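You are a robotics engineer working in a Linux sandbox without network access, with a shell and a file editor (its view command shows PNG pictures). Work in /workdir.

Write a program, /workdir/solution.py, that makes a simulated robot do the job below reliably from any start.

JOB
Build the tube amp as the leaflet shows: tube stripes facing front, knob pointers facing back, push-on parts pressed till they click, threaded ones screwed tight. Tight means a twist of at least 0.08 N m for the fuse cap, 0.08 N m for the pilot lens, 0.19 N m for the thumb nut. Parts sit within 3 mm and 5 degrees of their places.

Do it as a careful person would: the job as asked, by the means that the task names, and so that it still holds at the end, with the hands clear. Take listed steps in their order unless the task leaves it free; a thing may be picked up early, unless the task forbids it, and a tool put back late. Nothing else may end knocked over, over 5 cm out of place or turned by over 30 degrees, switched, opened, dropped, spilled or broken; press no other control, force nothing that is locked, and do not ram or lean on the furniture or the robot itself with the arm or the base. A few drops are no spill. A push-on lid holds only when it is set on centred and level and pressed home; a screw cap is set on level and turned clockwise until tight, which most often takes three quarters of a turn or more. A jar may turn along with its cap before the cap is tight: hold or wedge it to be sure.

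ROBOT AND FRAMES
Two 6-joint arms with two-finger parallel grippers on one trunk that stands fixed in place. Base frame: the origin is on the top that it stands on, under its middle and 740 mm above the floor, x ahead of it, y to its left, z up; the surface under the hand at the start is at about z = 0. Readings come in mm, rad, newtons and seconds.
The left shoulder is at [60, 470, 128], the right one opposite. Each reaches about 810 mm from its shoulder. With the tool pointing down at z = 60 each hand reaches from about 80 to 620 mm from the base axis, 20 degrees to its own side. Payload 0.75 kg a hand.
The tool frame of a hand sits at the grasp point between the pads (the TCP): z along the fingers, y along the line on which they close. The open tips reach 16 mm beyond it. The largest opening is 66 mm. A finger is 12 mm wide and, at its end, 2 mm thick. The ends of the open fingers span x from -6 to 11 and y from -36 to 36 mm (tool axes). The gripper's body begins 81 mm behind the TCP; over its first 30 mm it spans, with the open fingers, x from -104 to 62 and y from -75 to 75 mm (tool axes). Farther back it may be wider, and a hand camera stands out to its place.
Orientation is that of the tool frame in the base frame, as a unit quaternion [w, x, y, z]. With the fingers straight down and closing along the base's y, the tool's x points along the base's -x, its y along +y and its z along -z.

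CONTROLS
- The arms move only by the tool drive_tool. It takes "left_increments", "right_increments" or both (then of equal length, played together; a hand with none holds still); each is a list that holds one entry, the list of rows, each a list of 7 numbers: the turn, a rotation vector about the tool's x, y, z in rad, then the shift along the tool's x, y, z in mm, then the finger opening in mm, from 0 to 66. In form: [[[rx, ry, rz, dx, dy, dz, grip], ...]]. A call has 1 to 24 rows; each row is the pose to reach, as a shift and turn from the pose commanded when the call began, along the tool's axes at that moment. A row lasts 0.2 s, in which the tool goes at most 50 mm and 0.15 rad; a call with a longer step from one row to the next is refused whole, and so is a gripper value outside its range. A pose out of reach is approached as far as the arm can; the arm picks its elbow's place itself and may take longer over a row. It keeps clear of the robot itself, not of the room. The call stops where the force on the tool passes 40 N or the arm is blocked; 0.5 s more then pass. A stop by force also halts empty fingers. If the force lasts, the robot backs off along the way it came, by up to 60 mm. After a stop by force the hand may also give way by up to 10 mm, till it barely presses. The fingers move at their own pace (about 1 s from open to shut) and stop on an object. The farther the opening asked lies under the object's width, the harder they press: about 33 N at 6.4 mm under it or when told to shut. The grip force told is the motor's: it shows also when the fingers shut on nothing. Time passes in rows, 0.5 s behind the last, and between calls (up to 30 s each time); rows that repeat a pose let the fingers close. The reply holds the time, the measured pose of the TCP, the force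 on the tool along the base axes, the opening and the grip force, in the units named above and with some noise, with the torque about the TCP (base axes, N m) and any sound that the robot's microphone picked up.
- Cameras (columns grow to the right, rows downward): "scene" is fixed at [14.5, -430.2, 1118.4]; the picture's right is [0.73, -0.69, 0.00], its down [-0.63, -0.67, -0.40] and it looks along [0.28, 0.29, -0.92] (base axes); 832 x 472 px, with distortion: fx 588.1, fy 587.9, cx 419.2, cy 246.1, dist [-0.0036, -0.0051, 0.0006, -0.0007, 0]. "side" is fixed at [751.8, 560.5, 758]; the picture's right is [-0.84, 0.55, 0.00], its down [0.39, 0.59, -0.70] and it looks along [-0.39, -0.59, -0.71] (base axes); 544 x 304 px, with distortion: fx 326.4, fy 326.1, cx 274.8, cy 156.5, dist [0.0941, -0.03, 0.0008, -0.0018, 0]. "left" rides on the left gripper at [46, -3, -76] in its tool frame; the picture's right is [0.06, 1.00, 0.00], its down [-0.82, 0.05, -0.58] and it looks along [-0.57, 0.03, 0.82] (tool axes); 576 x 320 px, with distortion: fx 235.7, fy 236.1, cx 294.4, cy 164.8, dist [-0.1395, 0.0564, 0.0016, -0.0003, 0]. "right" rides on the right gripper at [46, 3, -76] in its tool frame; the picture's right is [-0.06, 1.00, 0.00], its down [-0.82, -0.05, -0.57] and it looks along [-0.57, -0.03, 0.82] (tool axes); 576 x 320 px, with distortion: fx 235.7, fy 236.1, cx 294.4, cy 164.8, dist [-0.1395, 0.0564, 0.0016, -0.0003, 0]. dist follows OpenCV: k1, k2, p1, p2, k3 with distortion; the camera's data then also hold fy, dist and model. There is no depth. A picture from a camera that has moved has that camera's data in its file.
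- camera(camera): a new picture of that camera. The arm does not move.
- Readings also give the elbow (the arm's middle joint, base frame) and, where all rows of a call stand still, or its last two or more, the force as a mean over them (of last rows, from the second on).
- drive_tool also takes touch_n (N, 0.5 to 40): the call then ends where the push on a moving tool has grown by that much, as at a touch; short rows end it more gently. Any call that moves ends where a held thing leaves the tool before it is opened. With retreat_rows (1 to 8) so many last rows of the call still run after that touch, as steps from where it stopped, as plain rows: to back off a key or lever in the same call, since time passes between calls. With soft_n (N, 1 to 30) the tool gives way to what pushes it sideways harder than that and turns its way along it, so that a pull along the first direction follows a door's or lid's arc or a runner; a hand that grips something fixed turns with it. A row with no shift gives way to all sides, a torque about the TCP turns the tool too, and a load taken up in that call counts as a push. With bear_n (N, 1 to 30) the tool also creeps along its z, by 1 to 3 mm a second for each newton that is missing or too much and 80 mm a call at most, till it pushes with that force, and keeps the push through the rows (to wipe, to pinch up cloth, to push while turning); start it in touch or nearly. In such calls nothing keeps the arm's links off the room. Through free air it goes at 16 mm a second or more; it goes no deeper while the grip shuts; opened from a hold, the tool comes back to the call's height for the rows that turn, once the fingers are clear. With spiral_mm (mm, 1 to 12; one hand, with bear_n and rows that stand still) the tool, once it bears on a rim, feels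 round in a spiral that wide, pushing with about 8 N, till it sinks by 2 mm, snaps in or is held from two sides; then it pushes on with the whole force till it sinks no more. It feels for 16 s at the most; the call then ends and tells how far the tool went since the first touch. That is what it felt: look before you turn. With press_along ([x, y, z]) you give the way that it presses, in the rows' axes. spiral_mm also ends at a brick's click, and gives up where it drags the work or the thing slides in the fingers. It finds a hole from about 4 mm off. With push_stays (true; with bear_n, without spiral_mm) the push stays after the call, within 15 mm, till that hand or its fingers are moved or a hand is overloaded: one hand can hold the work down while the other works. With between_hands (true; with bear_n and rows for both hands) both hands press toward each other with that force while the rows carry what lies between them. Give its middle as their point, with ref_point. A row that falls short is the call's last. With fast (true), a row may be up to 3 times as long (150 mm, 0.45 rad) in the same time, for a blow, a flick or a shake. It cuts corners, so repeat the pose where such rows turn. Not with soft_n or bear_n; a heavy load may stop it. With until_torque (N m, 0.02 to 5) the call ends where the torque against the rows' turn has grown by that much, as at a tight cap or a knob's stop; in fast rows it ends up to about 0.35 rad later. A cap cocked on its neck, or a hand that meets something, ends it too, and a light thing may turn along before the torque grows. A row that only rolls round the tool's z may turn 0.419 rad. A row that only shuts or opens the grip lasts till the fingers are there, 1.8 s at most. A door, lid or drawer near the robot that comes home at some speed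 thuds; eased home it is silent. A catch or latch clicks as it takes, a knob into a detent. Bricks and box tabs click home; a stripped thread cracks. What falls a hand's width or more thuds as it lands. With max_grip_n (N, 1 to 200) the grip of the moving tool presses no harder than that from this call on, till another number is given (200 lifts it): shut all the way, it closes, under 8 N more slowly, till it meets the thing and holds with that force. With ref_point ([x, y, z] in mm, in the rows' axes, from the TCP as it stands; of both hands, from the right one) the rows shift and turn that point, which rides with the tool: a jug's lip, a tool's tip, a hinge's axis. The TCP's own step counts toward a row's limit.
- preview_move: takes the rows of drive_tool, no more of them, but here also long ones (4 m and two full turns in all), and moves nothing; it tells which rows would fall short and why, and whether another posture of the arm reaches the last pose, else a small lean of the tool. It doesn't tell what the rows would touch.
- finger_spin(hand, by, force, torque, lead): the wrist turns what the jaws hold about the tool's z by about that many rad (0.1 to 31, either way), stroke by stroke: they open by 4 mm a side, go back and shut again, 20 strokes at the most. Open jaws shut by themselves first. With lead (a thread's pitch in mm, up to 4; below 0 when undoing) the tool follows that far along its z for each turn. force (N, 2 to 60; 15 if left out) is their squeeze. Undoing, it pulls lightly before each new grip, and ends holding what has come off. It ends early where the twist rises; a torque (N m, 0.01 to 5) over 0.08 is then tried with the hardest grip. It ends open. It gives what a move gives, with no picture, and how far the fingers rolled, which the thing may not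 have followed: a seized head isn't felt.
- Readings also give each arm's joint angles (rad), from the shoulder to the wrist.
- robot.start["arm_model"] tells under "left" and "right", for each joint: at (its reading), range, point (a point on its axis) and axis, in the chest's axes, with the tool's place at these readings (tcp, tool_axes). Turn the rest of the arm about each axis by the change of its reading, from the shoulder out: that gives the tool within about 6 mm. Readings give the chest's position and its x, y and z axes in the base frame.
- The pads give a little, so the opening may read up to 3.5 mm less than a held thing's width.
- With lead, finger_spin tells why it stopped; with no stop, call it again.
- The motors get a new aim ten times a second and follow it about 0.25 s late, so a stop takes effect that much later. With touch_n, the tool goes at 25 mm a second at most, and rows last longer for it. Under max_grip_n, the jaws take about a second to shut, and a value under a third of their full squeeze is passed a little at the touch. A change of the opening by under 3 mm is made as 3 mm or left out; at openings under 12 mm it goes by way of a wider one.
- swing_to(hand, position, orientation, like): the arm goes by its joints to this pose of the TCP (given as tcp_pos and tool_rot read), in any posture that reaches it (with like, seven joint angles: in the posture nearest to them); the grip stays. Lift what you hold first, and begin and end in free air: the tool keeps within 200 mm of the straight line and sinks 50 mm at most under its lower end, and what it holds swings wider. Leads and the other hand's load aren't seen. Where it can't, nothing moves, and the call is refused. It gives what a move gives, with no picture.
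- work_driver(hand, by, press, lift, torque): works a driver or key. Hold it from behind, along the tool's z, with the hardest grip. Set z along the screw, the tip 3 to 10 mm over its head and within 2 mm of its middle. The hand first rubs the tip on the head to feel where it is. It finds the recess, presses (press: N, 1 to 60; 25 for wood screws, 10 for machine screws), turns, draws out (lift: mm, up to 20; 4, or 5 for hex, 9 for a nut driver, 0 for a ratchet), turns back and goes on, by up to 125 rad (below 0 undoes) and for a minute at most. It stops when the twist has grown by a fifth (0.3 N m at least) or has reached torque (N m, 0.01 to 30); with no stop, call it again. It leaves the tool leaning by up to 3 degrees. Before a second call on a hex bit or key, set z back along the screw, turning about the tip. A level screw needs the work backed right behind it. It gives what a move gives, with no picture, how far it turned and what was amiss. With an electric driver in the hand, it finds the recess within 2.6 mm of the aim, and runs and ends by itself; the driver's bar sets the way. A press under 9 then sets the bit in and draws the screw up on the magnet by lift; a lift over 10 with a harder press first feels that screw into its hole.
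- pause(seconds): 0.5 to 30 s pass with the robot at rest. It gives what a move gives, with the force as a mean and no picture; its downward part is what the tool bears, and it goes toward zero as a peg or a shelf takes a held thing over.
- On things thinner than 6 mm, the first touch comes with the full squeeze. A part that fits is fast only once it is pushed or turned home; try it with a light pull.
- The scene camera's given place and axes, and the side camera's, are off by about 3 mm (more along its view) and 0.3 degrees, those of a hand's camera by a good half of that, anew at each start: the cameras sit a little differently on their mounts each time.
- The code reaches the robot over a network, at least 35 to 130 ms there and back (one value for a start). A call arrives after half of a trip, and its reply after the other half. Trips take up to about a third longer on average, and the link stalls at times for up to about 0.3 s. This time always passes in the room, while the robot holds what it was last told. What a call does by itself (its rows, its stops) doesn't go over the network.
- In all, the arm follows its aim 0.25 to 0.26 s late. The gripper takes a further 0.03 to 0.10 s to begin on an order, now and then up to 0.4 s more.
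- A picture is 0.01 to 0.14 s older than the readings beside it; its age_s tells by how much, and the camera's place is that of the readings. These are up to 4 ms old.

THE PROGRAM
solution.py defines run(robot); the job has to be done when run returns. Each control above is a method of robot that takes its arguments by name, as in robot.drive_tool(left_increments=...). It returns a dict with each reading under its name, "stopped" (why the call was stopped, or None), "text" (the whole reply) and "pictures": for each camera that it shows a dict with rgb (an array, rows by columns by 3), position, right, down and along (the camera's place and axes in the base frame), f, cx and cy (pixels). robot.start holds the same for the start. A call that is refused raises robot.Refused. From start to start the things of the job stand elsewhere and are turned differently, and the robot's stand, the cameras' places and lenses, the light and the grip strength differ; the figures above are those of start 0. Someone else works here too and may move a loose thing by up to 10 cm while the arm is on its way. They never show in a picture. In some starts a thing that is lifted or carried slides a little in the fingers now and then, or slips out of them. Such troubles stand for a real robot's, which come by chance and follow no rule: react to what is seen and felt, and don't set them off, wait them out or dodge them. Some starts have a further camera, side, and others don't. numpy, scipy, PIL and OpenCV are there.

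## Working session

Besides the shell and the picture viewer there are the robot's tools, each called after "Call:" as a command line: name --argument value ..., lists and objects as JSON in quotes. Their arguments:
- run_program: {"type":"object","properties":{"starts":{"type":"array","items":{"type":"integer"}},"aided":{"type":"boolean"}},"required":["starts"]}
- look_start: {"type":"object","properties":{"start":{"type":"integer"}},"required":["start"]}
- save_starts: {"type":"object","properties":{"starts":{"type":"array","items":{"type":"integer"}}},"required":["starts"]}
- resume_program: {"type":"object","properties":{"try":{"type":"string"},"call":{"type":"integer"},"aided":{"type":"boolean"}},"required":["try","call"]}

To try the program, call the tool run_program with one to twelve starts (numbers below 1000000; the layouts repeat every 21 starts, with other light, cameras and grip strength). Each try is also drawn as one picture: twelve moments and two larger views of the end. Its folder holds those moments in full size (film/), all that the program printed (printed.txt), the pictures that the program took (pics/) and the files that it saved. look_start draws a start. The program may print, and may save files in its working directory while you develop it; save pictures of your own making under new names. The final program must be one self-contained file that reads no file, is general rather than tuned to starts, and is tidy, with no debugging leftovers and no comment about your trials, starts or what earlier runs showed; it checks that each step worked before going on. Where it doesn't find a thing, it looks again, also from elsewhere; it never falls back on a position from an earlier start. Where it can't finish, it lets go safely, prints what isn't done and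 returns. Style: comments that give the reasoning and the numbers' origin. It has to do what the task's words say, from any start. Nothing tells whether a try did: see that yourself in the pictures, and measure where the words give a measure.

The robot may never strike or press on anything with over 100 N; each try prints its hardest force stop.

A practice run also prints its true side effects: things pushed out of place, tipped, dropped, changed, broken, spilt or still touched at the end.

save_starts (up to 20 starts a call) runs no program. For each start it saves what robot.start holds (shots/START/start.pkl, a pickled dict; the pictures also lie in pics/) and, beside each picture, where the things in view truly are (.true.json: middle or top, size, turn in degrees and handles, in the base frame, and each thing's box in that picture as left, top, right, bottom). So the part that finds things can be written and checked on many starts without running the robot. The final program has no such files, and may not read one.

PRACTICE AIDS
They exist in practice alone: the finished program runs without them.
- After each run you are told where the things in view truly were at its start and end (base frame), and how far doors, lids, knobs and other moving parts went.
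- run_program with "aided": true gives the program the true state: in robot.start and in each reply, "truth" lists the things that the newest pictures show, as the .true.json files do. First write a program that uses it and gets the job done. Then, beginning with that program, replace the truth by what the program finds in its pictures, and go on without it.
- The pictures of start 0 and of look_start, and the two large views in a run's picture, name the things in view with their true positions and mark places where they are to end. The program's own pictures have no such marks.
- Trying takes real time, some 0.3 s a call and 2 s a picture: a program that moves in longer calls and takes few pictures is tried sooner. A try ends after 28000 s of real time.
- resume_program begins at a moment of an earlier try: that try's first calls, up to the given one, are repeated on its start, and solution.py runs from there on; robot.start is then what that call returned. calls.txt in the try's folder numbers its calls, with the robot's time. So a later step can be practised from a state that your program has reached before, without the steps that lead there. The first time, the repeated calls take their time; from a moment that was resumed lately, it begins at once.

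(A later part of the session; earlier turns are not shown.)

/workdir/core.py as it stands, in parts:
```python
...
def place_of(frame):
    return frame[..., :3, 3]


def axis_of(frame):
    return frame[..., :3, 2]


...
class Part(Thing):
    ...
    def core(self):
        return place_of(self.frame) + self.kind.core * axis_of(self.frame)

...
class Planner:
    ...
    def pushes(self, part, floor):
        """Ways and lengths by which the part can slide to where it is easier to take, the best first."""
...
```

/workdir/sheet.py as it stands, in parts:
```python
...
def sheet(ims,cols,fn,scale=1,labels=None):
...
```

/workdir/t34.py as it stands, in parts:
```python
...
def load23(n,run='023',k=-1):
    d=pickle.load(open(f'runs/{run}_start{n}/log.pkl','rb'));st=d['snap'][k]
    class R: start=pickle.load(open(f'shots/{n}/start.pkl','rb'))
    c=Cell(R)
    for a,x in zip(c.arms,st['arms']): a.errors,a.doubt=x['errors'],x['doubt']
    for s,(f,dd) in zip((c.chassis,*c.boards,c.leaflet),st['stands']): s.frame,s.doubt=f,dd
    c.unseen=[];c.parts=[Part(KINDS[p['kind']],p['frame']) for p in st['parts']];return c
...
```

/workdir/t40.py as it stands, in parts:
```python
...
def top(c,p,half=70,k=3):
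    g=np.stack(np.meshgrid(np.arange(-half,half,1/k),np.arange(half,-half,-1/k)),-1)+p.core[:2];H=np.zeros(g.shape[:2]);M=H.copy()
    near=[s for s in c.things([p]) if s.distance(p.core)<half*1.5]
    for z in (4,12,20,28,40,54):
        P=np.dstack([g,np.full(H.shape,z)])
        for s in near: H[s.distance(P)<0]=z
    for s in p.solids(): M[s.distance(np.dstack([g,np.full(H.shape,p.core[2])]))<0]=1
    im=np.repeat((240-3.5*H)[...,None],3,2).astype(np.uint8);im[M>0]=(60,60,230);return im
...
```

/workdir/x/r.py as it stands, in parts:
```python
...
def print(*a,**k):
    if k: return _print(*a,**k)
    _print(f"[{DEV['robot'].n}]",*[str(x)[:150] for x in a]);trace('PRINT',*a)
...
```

```bash
cd /workdir && cat > t49.py <<'EOF'
from t40 import *
import sv
ims=[];tags=[]
for n in(8,10):
    c=t34.load23(n,k=0);p=[p for p in c.parts if p.kind.name=='fuse cap'][0];print(n,p.core.round(),axis_of(p.frame),place_of(c.leaflet.frame),Planner(c).pushes(p,0)[:3]);ims.append(top(c,p,100,2));tags.append(str(n))
sheet(ims,2,'v/a.png',1,tags)
EOF
python3 t49.py; ls runs | grep -E "start(8|10|11|20)$"
```

```text
8 [ 494. -308.    1.] [ 0.1 -0.1 -1. ] [ 507.9 -413.4    0.4] []
10 [ 422. -260.    7.] [-0.7  0.3  0.7] [ 515.6 -420.3   -0.5] []
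023_start10
023_start11
023_start20
023_start8
024_start11
```

View /workdir/v/a.png

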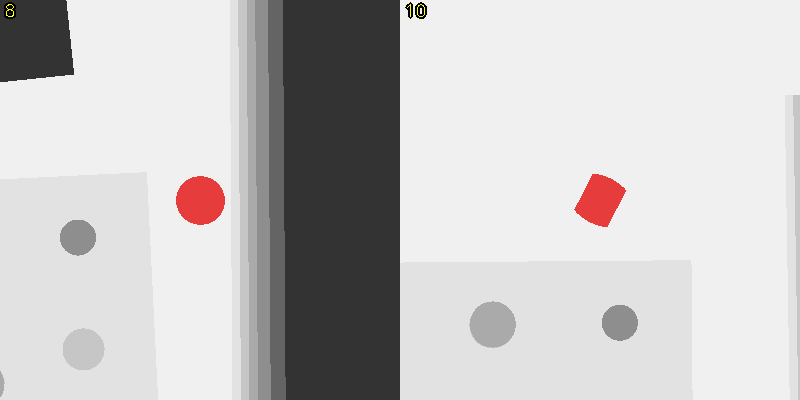

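Call:
run_program --starts '[2,4,5,7,8,9,10,11]' --aided true

```text
start 2: the program ran to its end; ended at 2500 s after 1124 calls; force stops 0; side effects: none; picture: runs/033_start2/film.png
truly, at the start (base frame, mm): amp chassis middle [325.0, -75.0, 90.0], turned -90.0 degrees; tube guard middle [340.0, -455.0, 24.0], turned 0.0 degrees; small tube middle [244.0, 307.0, 38.0], turned -90.0 degrees; tube shield middle [418.0, 159.0, 23.0], turned -138.0 degrees; small tube middle [244.0, 245.0, 38.0], turned -90.0 degrees; tube shield middle [352.0, 297.0, 23.0], turned -177.0 degrees; small tube middle [244.0, 183.0, 38.0], turned -90.0 degrees; tube shield middle [352.0, 151.0, 23.0], turned -123.0 degrees; power tube middle [308.0, 245.0, 56.0], turned -65.0 degrees; power tube middle [242.0, 126.0, 15.0], turned 91.0 degrees; rectifier tube middle [308.0, 307.0, 52.0], turned -75.0 degrees; filter capacitor middle [428.0, 249.0, 22.0], turned -120.0 degrees; filter capacitor middle [429.0, 324.0, 22.0], turned -155.0 degrees; amp knob middle [247.0, -314.0, 17.0], turned -143.0 degrees; amp knob middle [305.0, -327.0, 17.0], turned -60.0 degrees; amp knob middle [365.0, -327.0, 17.0], turned -20.0 degrees
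truly, at the end (base frame, mm): amp chassis middle [325.0, -75.0, 90.0], turned -90.0 degrees; tube guard middle [326.0, -75.0, 164.0], turned -90.0 degrees; small tube middle [265.0, 29.0, 86.0], turned -166.0 degrees; tube shield middle [265.0, 29.0, 87.0], turned 178.0 degrees; small tube middle [265.0, -63.0, 86.0], turned -141.0 degrees; tube shield middle [265.0, -63.0, 87.0], turned 140.0 degrees; small tube middle [265.0, -17.0, 86.0], turned 136.0 degrees; tube shield middle [265.0, -17.0, 87.0], turned -78.0 degrees; power tube middle [325.0, -17.0, 103.0], turned -90.0 degrees; power tube middle [325.0, -75.0, 103.0], turned -91.0 degrees; rectifier tube middle [325.0, -133.0, 99.0], turned -90.0 degrees; filter capacitor middle [399.0, -104.0, 94.0], turned 61.0 degrees; filter capacitor middle [399.0, -46.0, 94.0], turned 71.0 degrees; amp knob middle [253.0, -187.0, 68.0], turned -90.0 degrees; amp knob middle [253.0, -148.0, 68.0], turned -90.0 degrees; amp knob middle [253.0, -109.0, 68.0], turned -90.0 degrees
['18@1122'] 20 cpu 189 wall 3811

start 4: the program ran to its end; ended at 509 s after 186 calls; force stops 0; side effects: none; picture: runs/033_start4/film.png
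truly, at the start (base frame, mm): amp chassis middle [304.0, -70.0, 90.0], turned -85.0 degrees; tube guard middle [343.0, -455.0, 24.0], turned 1.0 degrees; small tube middle [233.0, 313.0, 38.0], turned -92.0 degrees; tube shield middle [361.0, 307.0, 39.0], turned -92.0 degrees; small tube middle [231.0, 251.0, 38.0], turned -92.0 degrees; tube shield middle [376.0, 247.0, 23.0], turned 32.0 degrees; small tube middle [228.0, 189.0, 38.0], turned -92.0 degrees; tube shield middle [356.0, 183.0, 39.0], turned -92.0 degrees; power tube middle [295.0, 248.0, 56.0], turned -67.0 degrees; power tube middle [292.0, 186.0, 56.0], turned -127.0 degrees; rectifier tube middle [306.0, 463.0, 15.0], turned 103.0 degrees; filter capacitor middle [415.0, 327.0, 22.0], turned 141.0 degrees; filter capacitor middle [421.0, 212.0, 46.0], turned -92.0 degrees; amp knob middle [246.0, -329.0, 17.0], turned -139.0 degrees; amp knob middle [306.0, -327.0, 17.0], turned -59.0 degrees; amp knob middle [366.0, -326.0, 17.0], turned -19.0 degrees
truly, at the end (base frame, mm): amp chassis middle [304.0, -70.0, 90.0], turned -85.0 degrees; tube guard middle [343.0, -455.0, 24.0], turned 1.0 degrees; small tube middle [233.0, 313.0, 38.0], turned -92.0 degrees; tube shield middle [361.0, 307.0, 39.0], turned -92.0 degrees; small tube middle [231.0, 251.0, 38.0], turned -92.0 degrees; tube shield middle [376.0, 247.0, 23.0], turned 32.0 degrees; small tube middle [228.0, 189.0, 38.0], turned -92.0 degrees; tube shield middle [356.0, 183.0, 39.0], turned -92.0 degrees; power tube middle [295.0, 248.0, 56.0], turned -67.0 degrees; power tube middle [292.0, 186.0, 56.0], turned -127.0 degrees; rectifier tube middle [306.0, 463.0, 15.0], turned 103.0 degrees; filter capacitor middle [415.0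, 327.0, 22.0], turned 141.0 degrees; filter capacitor middle [421.0, 212.0, 46.0], turned -92.0 degrees; amp knob middle [246.0, -329.0, 17.0], turned -139.0 degrees; amp knob middle [306.0, -327.0, 17.0], turned -59.0 degrees; amp knob middle [366.0, -326.0, 17.0], turned -19.0 degrees
[136] Trouble: the fingers find no room at the fuse cap.
[143] Trouble: the fingers find no room at the fuse cap.
[152] Trouble: the fingers find no room at the fuse cap.
[160] Trouble: the fingers find no room at the fuse cap.
[168] Trouble: the fingers find no room at the fuse cap.
[176] Trouble: the fingers find no room at the fuse cap.
[184] Trouble: the fingers find no room at the fuse cap.
[184] GAVE UP seat 0
['known@129'] 1 cpu 77 wall 729

start 5: the program ran to its end; ended at 2442 s after 1206 calls; force stops 0; side effects: none; picture: runs/033_start5/film.png
truly, at the start (base frame, mm): amp chassis middle [300.0, -33.0, 90.0], turned -15.0 degrees; tube guard middle [330.0, -447.0, 24.0], turned -2.0 degrees; small tube middle [244.0, 307.0, 38.0], turned -90.0 degrees; tube shield middle [432.0, 234.0, 23.0], turned 95.0 degrees; small tube middle [244.0, 245.0, 38.0], turned -90.0 degrees; tube shield middle [372.0, 245.0, 39.0], turned -90.0 degrees; small tube middle [244.0, 183.0, 38.0], turned -90.0 degrees; tube shield middle [372.0, 183.0, 39.0], turned -90.0 degrees; power tube middle [308.0, 245.0, 56.0], turned -65.0 degrees; power tube middle [308.0, 183.0, 56.0], turned -125.0 degrees; rectifier tube middle [308.0, 307.0, 52.0], turned -75.0 degrees; filter capacitor middle [425.0, 415.0, 14.0], turned -85.0 degrees; filter capacitor middle [486.0, 190.0, 19.0], turned 55.0 degrees; amp knob middle [240.0, -316.0, 17.0], turned -142.0 degrees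; amp knob middle [300.0, -318.0, 17.0], turned -62.0 degrees; amp knob middle [360.0, -320.0, 17.0], turned -22.0 degrees
truly, at the end (base frame, mm): amp chassis middle [299.0, -33.0, 90.0], turned -15.0 degrees; tube guard middle [300.0, -33.0, 164.0], turned -15.0 degrees; small tube middle [272.0, -88.0, 86.0], turned 171.0 degrees; tube shield middle [272.0, -88.0, 87.0], turned 2.0 degrees; small tube middle [228.0, -76.0, 86.0], turned 150.0 degrees; tube shield middle [183.0, -64.0, 87.0], turned 24.0 degrees; small tube middle [183.0, -64.0, 86.0], turned -26.0 degrees; tube shield middle [228.0, -76.0, 87.0], turned -124.0 degrees; power tube middle [299.0, -33.0, 103.0], turned -17.0 degrees; power tube middle [243.0, -18.0, 103.0], turned -15.0 degrees; rectifier tube middle [355.0, -48.0, 99.0], turned -15.0 degrees; filter capacitor middle [291.0, 46.0, 94.0], turned 127.0 degrees; filter capacitor middle [347.0, 31.0, 94.0], turned 151.0 degrees; amp knob middle [351.0, -122.0, 68.0], turned -14.0 degrees; amp knob middle [314.0, -112.0, 68.0], turned -15.0 degrees; amp knob middle [389.0, -132.0, 68.0], turned -15.0 degrees
[274] Trouble: the knob is not where it seemed to be.
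[824] Trouble: the fingers missed the thumb nut.
[976] Trouble: the fingers missed the thumb nut.
[996] Trouble: the fingers missed the thumb nut.
['18@1204'] 20 cpu 184 wall 3805

start 7: the program ran to its end; ended at 2455 s after 955 calls; force stops 0; side effects: none; picture: runs/033_start7/film.png
truly, at the start (base frame, mm): amp chassis middle [341.0, -55.0, 90.0], turned 179.0 degrees; tube guard middle [340.0, -455.0, 24.0], turned 0.0 degrees; small tube middle [230.0, 309.0, 38.0], turned -90.0 degrees; tube shield middle [424.0, 266.0, 23.0], turned -159.0 degrees; small tube middle [229.0, 247.0, 38.0], turned -90.0 degrees; tube shield middle [376.0, 227.0, 23.0], turned 26.0 degrees; small tube middle [229.0, 185.0, 38.0], turned -90.0 degrees; tube shield middle [368.0, 163.0, 23.0], turned 45.0 degrees; power tube middle [293.0, 246.0, 56.0], turned -65.0 degrees; power tube middle [293.0, 184.0, 56.0], turned -125.0 degrees; rectifier tube middle [294.0, 308.0, 52.0], turned -75.0 degrees; filter capacitor middle [437.0, 170.0, 22.0], turned 64.0 degrees; filter capacitor middle [421.0, 214.0, 46.0], turned -90.0 degrees; amp knob middle [258.0, -329.0, 17.0], turned -21.0 degrees; amp knob middle [305.0, -327.0, 17.0], turned -60.0 degrees; amp knob middle [365.0, -327.0, 17.0], turned -20.0 degrees
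truly, at the end (base frame, mm): amp chassis middle [341.0, -55.0, 90.0], turned 179.0 degrees; tube guard middle [340.0, -455.0, 24.0], turned 0.0 degrees; small tube middle [230.0, 309.0, 38.0], turned -90.0 degrees; tube shield middle [424.0, 266.0, 23.0], turned -159.0 degrees; small tube middle [229.0, 247.0, 38.0], turned -90.0 degrees; tube shield middle [376.0, 227.0, 23.0], turned 26.0 degrees; small tube middle [229.0, 185.0, 38.0], turned -90.0 degrees; tube shield middle [368.0, 163.0, 23.0], turned 45.0 degrees; power tube middle [293.0, 246.0, 56.0], turned -65.0 degrees; power tube middle [293.0, 184.0, 56.0], turned -125.0 degrees; rectifier tube middle [294.0, 308.0, 52.0], turned -75.0 degrees; filter capacitor middle [437.0, 170.0, 22.0], turned 64.0 degrees; filter capacitor middle [421.0, 214.0, 46.0], turned -90.0 degrees; amp knob middle [258.0, -329.0, 17.0], turned -21.0 degrees; amp knob middle [305.0, -327.0, 17.0], turned -60.0 degrees; amp knob middle [365.0, -327.0, 17.0], turned -20.0 degrees
[161] Trouble: the fuse cap is not where it seemed to be.
[288] Trouble: no fuse cap is to be seen.
[424] Trouble: no fuse cap is to be seen.
[547] Trouble: no fuse cap is to be seen.
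[668] Trouble: the fuse cap is not where it seemed to be.
[819] Trouble: no fuse cap is to be seen.
[953] Trouble: no fuse cap is to be seen.
[953] GAVE UP seat 0
['known@123'] 1 cpu 400 wall 2969

start 8: the program ran to its end; ended at 874 s after 325 calls; force stops 0; side effects: none; picture: runs/033_start8/film.png
truly, at the start (base frame, mm): amp chassis middle [307.0, -80.0, 90.0], turned -84.0 degrees; tube guard middle [351.0, -466.0, 24.0], turned 2.0 degrees; small tube middle [244.0, 307.0, 38.0], turned -90.0 degrees; tube shield middle [440.0, 323.0, 23.0], turned -79.0 degrees; small tube middle [244.0, 245.0, 38.0], turned -90.0 degrees; tube shield middle [379.0, 288.0, 23.0], turned -47.0 degrees; small tube middle [244.0, 183.0, 38.0], turned -90.0 degrees; tube shield middle [426.0, 161.0, 23.0], turned 75.0 degrees; power tube middle [308.0, 245.0, 56.0], turned -65.0 degrees; power tube middle [308.0, 183.0, 56.0], turned -125.0 degrees; rectifier tube middle [308.0, 307.0, 52.0], turned -75.0 degrees; filter capacitor middle [494.0, 151.0, 14.0], turned 9.0 degrees; filter capacitor middle [457.0, 236.0, 22.0], turned -95.0 degrees; amp knob middle [251.0, -342.0, 17.0], turned -138.0 degrees; amp knob middle [311.0, -339.0, 17.0], turned -58.0 degrees; amp knob middle [371.0, -337.0, 17.0], turned -18.0 degrees
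truly, at the end (base frame, mm): amp chassis middle [307.0, -80.0, 90.0], turned -84.0 degrees; tube guard middle [351.0, -466.0, 24.0], turned 2.0 degrees; small tube middle [244.0, 307.0, 38.0], turned -90.0 degrees; tube shield middle [440.0, 323.0, 23.0], turned -79.0 degrees; small tube middle [244.0, 245.0, 38.0], turned -90.0 degrees; tube shield middle [379.0, 288.0, 23.0], turned -47.0 degrees; small tube middle [244.0, 183.0, 38.0], turned -90.0 degrees; tube shield middle [426.0, 161.0, 23.0], turned 75.0 degrees; power tube middle [308.0, 245.0, 56.0], turned -65.0 degrees; power tube middle [308.0, 183.0, 56.0], turned -125.0 degrees; rectifier tube middle [308.0, 307.0, 52.0], turned -75.0 degrees; filter capacitor middle [494.0, 151.0, 14.0], turned 9.0 degrees; filter capacitor middle [457.0, 236.0, 22.0], turned -95.0 degrees; amp knob middle [251.0, -342.0, 17.0], turned -138.0 degrees; amp knob middle [311.0, -339.0, 17.0], turned -58.0 degrees; amp knob middle [380.0, -271.0, 11.0], turned 114.0 degrees
[140] Trouble: the fuse cap is not where it seemed to be.
[180] Trouble: the fuse cap is not where it seemed to be.
[231] Trouble: the fuse cap is not where it seemed to be.
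[265] Trouble: the fuse cap is not where it seemed to be.
[311] Trouble: the fingers missed the fuse cap.
[317] Trouble: the fingers find no room at the fuse cap.
[323] Trouble: the fingers find no room at the fuse cap.
[323] GAVE UP seat 0
['known@126'] 1 cpu 143 wall 1195

start 9: the program ran to its end; ended at 2889 s after 1351 calls; force stops 0; side effects: none; picture: runs/033_start9/film.png
truly, at the start (base frame, mm): amp chassis middle [320.0, -44.0, 90.0], turned -169.0 degrees; tube guard middle [340.0, -455.0, 24.0], turned 0.0 degrees; small tube middle [231.0, 309.0, 38.0], turned -87.0 degrees; tube shield middle [376.0, 325.0, 23.0], turned 129.0 degrees; small tube middle [234.0, 247.0, 38.0], turned -87.0 degrees; tube shield middle [359.0, 199.0, 23.0], turned 9.0 degrees; small tube middle [237.0, 185.0, 38.0], turned -87.0 degrees; tube shield middle [436.0, 165.0, 23.0], turned -96.0 degrees; power tube middle [298.0, 250.0, 56.0], turned -62.0 degrees; power tube middle [301.0, 188.0, 56.0], turned -122.0 degrees; rectifier tube middle [294.0, 312.0, 52.0], turned -72.0 degrees; filter capacitor middle [438.0, 341.0, 22.0], turned 146.0 degrees; filter capacitor middle [429.0, 272.0, 22.0], turned 82.0 degrees; amp knob middle [250.0, -318.0, 17.0], turned -69.0 degrees; amp knob middle [305.0, -327.0, 17.0], turned -60.0 degrees; amp knob middle [365.0, -327.0, 17.0], turned -20.0 degrees
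truly, at the end (base frame, mm): amp chassis middle [320.0, -44.0, 90.0], turned -169.0 degrees; tube guard middle [320.0, -43.0, 164.0], turned 11.0 degrees; small tube middle [365.0, 26.0, 86.0], turned -43.0 degrees; tube shield middle [410.0, 35.0, 87.0], turned 92.0 degrees; small tube middle [320.0, 18.0, 86.0], turned -178.0 degrees; tube shield middle [320.0, 18.0, 87.0], turned 136.0 degrees; small tube middle [410.0, 35.0, 86.0], turned -163.0 degrees; tube shield middle [365.0, 26.0, 87.0], turned -150.0 degrees; power tube middle [320.0, -44.0, 103.0], turned -169.0 degrees; power tube middle [376.0, -32.0, 103.0], turned -169.0 degrees; rectifier tube middle [263.0, -55.0, 99.0], turned -169.0 degrees; filter capacitor middle [306.0, -122.0, 94.0], turned 92.0 degrees; filter capacitor middle [362.0, -111.0, 94.0], turned 134.0 degrees; amp knob middle [196.0, 5.0, 68.0], turned -169.0 degrees; amp knob middle [272.0, 20.0, 68.0], turned -168.0 degrees; amp knob middle [234.0, 13.0, 68.0], turned -169.0 degrees
[661] Trouble: the left arm was stopped on its way: stopped in row 4 (left hand): the held thing left the tool; the commanded pose is now the measured one.
['18@1348'] 20 cpu 187 wall 4547

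start 10: the program ran to its end; ended at 2430 s after 1199 calls; force stops 0; side effects: none; picture: runs/033_start10/film.png
truly, at the start (base frame, mm): amp chassis middle [295.0, -51.0, 90.0], turned 9.0 degrees; tube guard middle [340.0, -455.0, 24.0], turned 0.0 degrees; small tube middle [244.0, 307.0, 38.0], turned -90.0 degrees; tube shield middle [372.0, 307.0, 39.0], turned -90.0 degrees; small tube middle [244.0, 245.0, 38.0], turned -90.0 degrees; tube shield middle [481.0, 441.0, 15.0], turned 72.0 degrees; small tube middle [244.0, 183.0, 38.0], turned -90.0 degrees; tube shield middle [418.0, 157.0, 23.0], turned 164.0 degrees; power tube middle [308.0, 245.0, 56.0], turned -65.0 degrees; power tube middle [308.0, 183.0, 56.0], turned -125.0 degrees; rectifier tube middle [308.0, 307.0, 52.0], turned -75.0 degrees; filter capacitor middle [355.0, 236.0, 22.0], turned 166.0 degrees; filter capacitor middle [522.0, 114.0, 14.0], turned 145.0 degrees; amp knob middle [229.0, -311.0, 17.0], turned 32.0 degrees; amp knob middle [305.0, -327.0, 17.0], turned -60.0 degrees; amp knob middle [365.0, -327.0, 17.0], turned -20.0 degrees
truly, at the end (base frame, mm): amp chassis middle [295.0, -51.0, 90.0], turned 8.0 degrees; tube guard middle [295.0, -51.0, 164.0], turned 8.0 degrees; small tube middle [292.0, -112.0, 86.0], turned -101.0 degrees; tube shield middle [247.0, -119.0, 87.0], turned 48.0 degrees; small tube middle [247.0, -119.0, 86.0], turned 103.0 degrees; tube shield middle [292.0, -112.0, 87.0], turned 105.0 degrees; small tube middle [201.0, -125.0, 86.0], turned 20.0 degrees; tube shield middle [201.0, -125.0, 87.0], turned 174.0 degrees; power tube middle [295.0, -51.0, 103.0], turned 9.0 degrees; power tube middle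 [238.0, -59.0, 103.0], turned 9.0 degrees; rectifier tube middle [352.0, -42.0, 99.0], turned 8.0 degrees; filter capacitor middle [313.0, 27.0, 94.0], turned 51.0 degrees; filter capacitor middle [256.0, 18.0, 94.0], turned 162.0 degrees; amp knob middle [417.0, -105.0, 68.0], turned 8.0 degrees; amp knob middle [339.0, -117.0, 68.0], turned 13.0 degrees; amp knob middle [378.0, -111.0, 68.0], turned 9.0 degrees
['18@1197'] 20 cpu 175 wall 3962

start 11: the program ran to its end; ended at 2062 s after 1013 calls; force stops 0; side effects: none; picture: runs/033_start11/film.png
truly, at the start (base frame, mm): amp chassis middle [313.0, -23.0, 90.0], turned -179.0 degrees; tube guard middle [341.0, -462.0, 24.0], turned 2.0 degrees; small tube middle [240.0, 314.0, 38.0], turned -92.0 degrees; tube shield middle [452.0, 339.0, 23.0], turned -82.0 degrees; small tube middle [237.0, 252.0, 38.0], turned -92.0 degrees; tube shield middle [395.0, 337.0, 23.0], turned 166.0 degrees; small tube middle [235.0, 191.0, 38.0], turned -92.0 degrees; tube shield middle [382.0, 236.0, 23.0], turned 91.0 degrees; power tube middle [301.0, 250.0, 56.0], turned -67.0 degrees; power tube middle [299.0, 188.0, 56.0], turned -127.0 degrees; rectifier tube middle [304.0, 312.0, 52.0], turned -77.0 degrees; filter capacitor middle [442.0, 165.0, 22.0], turned 81.0 degrees; filter capacitor middle [441.0, 255.0, 22.0], turned 150.0 degrees; amp knob middle [241.0, -337.0, 17.0], turned -138.0 degrees; amp knob middle [301.0, -335.0, 17.0], turned -58.0 degrees; amp knob middle [361.0, -333.0, 17.0], turned -18.0 degrees
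truly, at the end (base frame, mm): amp chassis middle [313.0, -23.0, 90.0], turned -179.0 degrees; tube guard middle [311.0, -490.0, 24.0], turned 0.0 degrees; small tube middle [240.0, 314.0, 38.0], turned -92.0 degrees; tube shield middle [452.0, 339.0, 23.0], turned -82.0 degrees; small tube middle [237.0, 252.0, 38.0], turned -92.0 degrees; tube shield middle [395.0, 337.0, 23.0], turned 166.0 degrees; small tube middle [235.0, 191.0, 38.0], turned -92.0 degrees; tube shield middle [382.0, 236.0, 23.0], turned 91.0 degrees; power tube middle [301.0, 250.0, 56.0], turned -67.0 degrees; power tube middle [299.0, 188.0, 56.0], turned -127.0 degrees; rectifier tube middle [304.0, 312.0, 52.0], turned -77.0 degrees; filter capacitor middle [442.0, 165.0, 22.0], turned 81.0 degrees; filter capacitor middle [441.0, 255.0, 22.0], turned 150.0 degrees; amp knob middle [216.0, -362.0, 17.0], turned -140.0 degrees; amp knob middle [276.0, -363.0, 17.0], turned -60.0 degrees; amp knob middle [336.0, -363.0, 17.0], turned -20.0 degrees
[261] Trouble: the fuse cap does not come to its place.
[390] Trouble: the fuse cap does not come to its place.
[551] Trouble: the fuse cap does not come to its place.
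[665] Trouble: the fuse cap does not come to its place.
[777] Trouble: the fuse cap does not come to its place.
[891] Trouble: the fuse cap does not come to its place.
[1011] Trouble: the fuse cap does not come to its place.
[1011] GAVE UP seat 0
['known@131'] 1 cpu 212 wall 3060
```

```bash
cd /workdir; ls; wc -l src/*.py
```

```text
ba.py
ba2.pkl
ba2.py
body.py
build.py
cal.pkl
cal2.pkl
cam0.py
chassis_p.pkl
core.py
dv.py
ed.py
em.py
fake.py
go.sh
iv.py
kin0.py
lib0.py
lv.py
old
pics
poses.pkl
pr.sh
runs
sheet.py
shots
show.py
sm.sh
solution.py
src
start0
sv.py
sv2.py
t1.py
t10.py
t11.py
t12.py
t13.py
t14.py
t15.py
t16.py
t17.py
t18.py
t19.py
t2.py
t20.py
t21.py
t22.py
t23.py
t24.py
t25.py
t26.py
t27.py
t28.py
t29.py
t3.py
t30.py
t31.py
t32.py
t33.py
t34.py
t35.py
t36.py
t37.py
t38.py
t39.py
t4.py
t40.py
t41.py
t42.py
t43.py
t44.py
t45.py
t46.py
t47.py
t48.py
t49.py
t5.py
t6.py
t7.py
t8.py
t9.py
tb.py
tr.sh
tt.py
v
x
   170 src/a_geometry.py
    89 src/b_body.py
   250 src/c_view.py
   191 src/d_shapes.py
   161 src/e_arm.py
   302 src/e_things.py
   390 src/f_cell.py
   202 src/g_plan.py
   181 src/h_hands.py
   171 src/i_job.py
  2107 total
```

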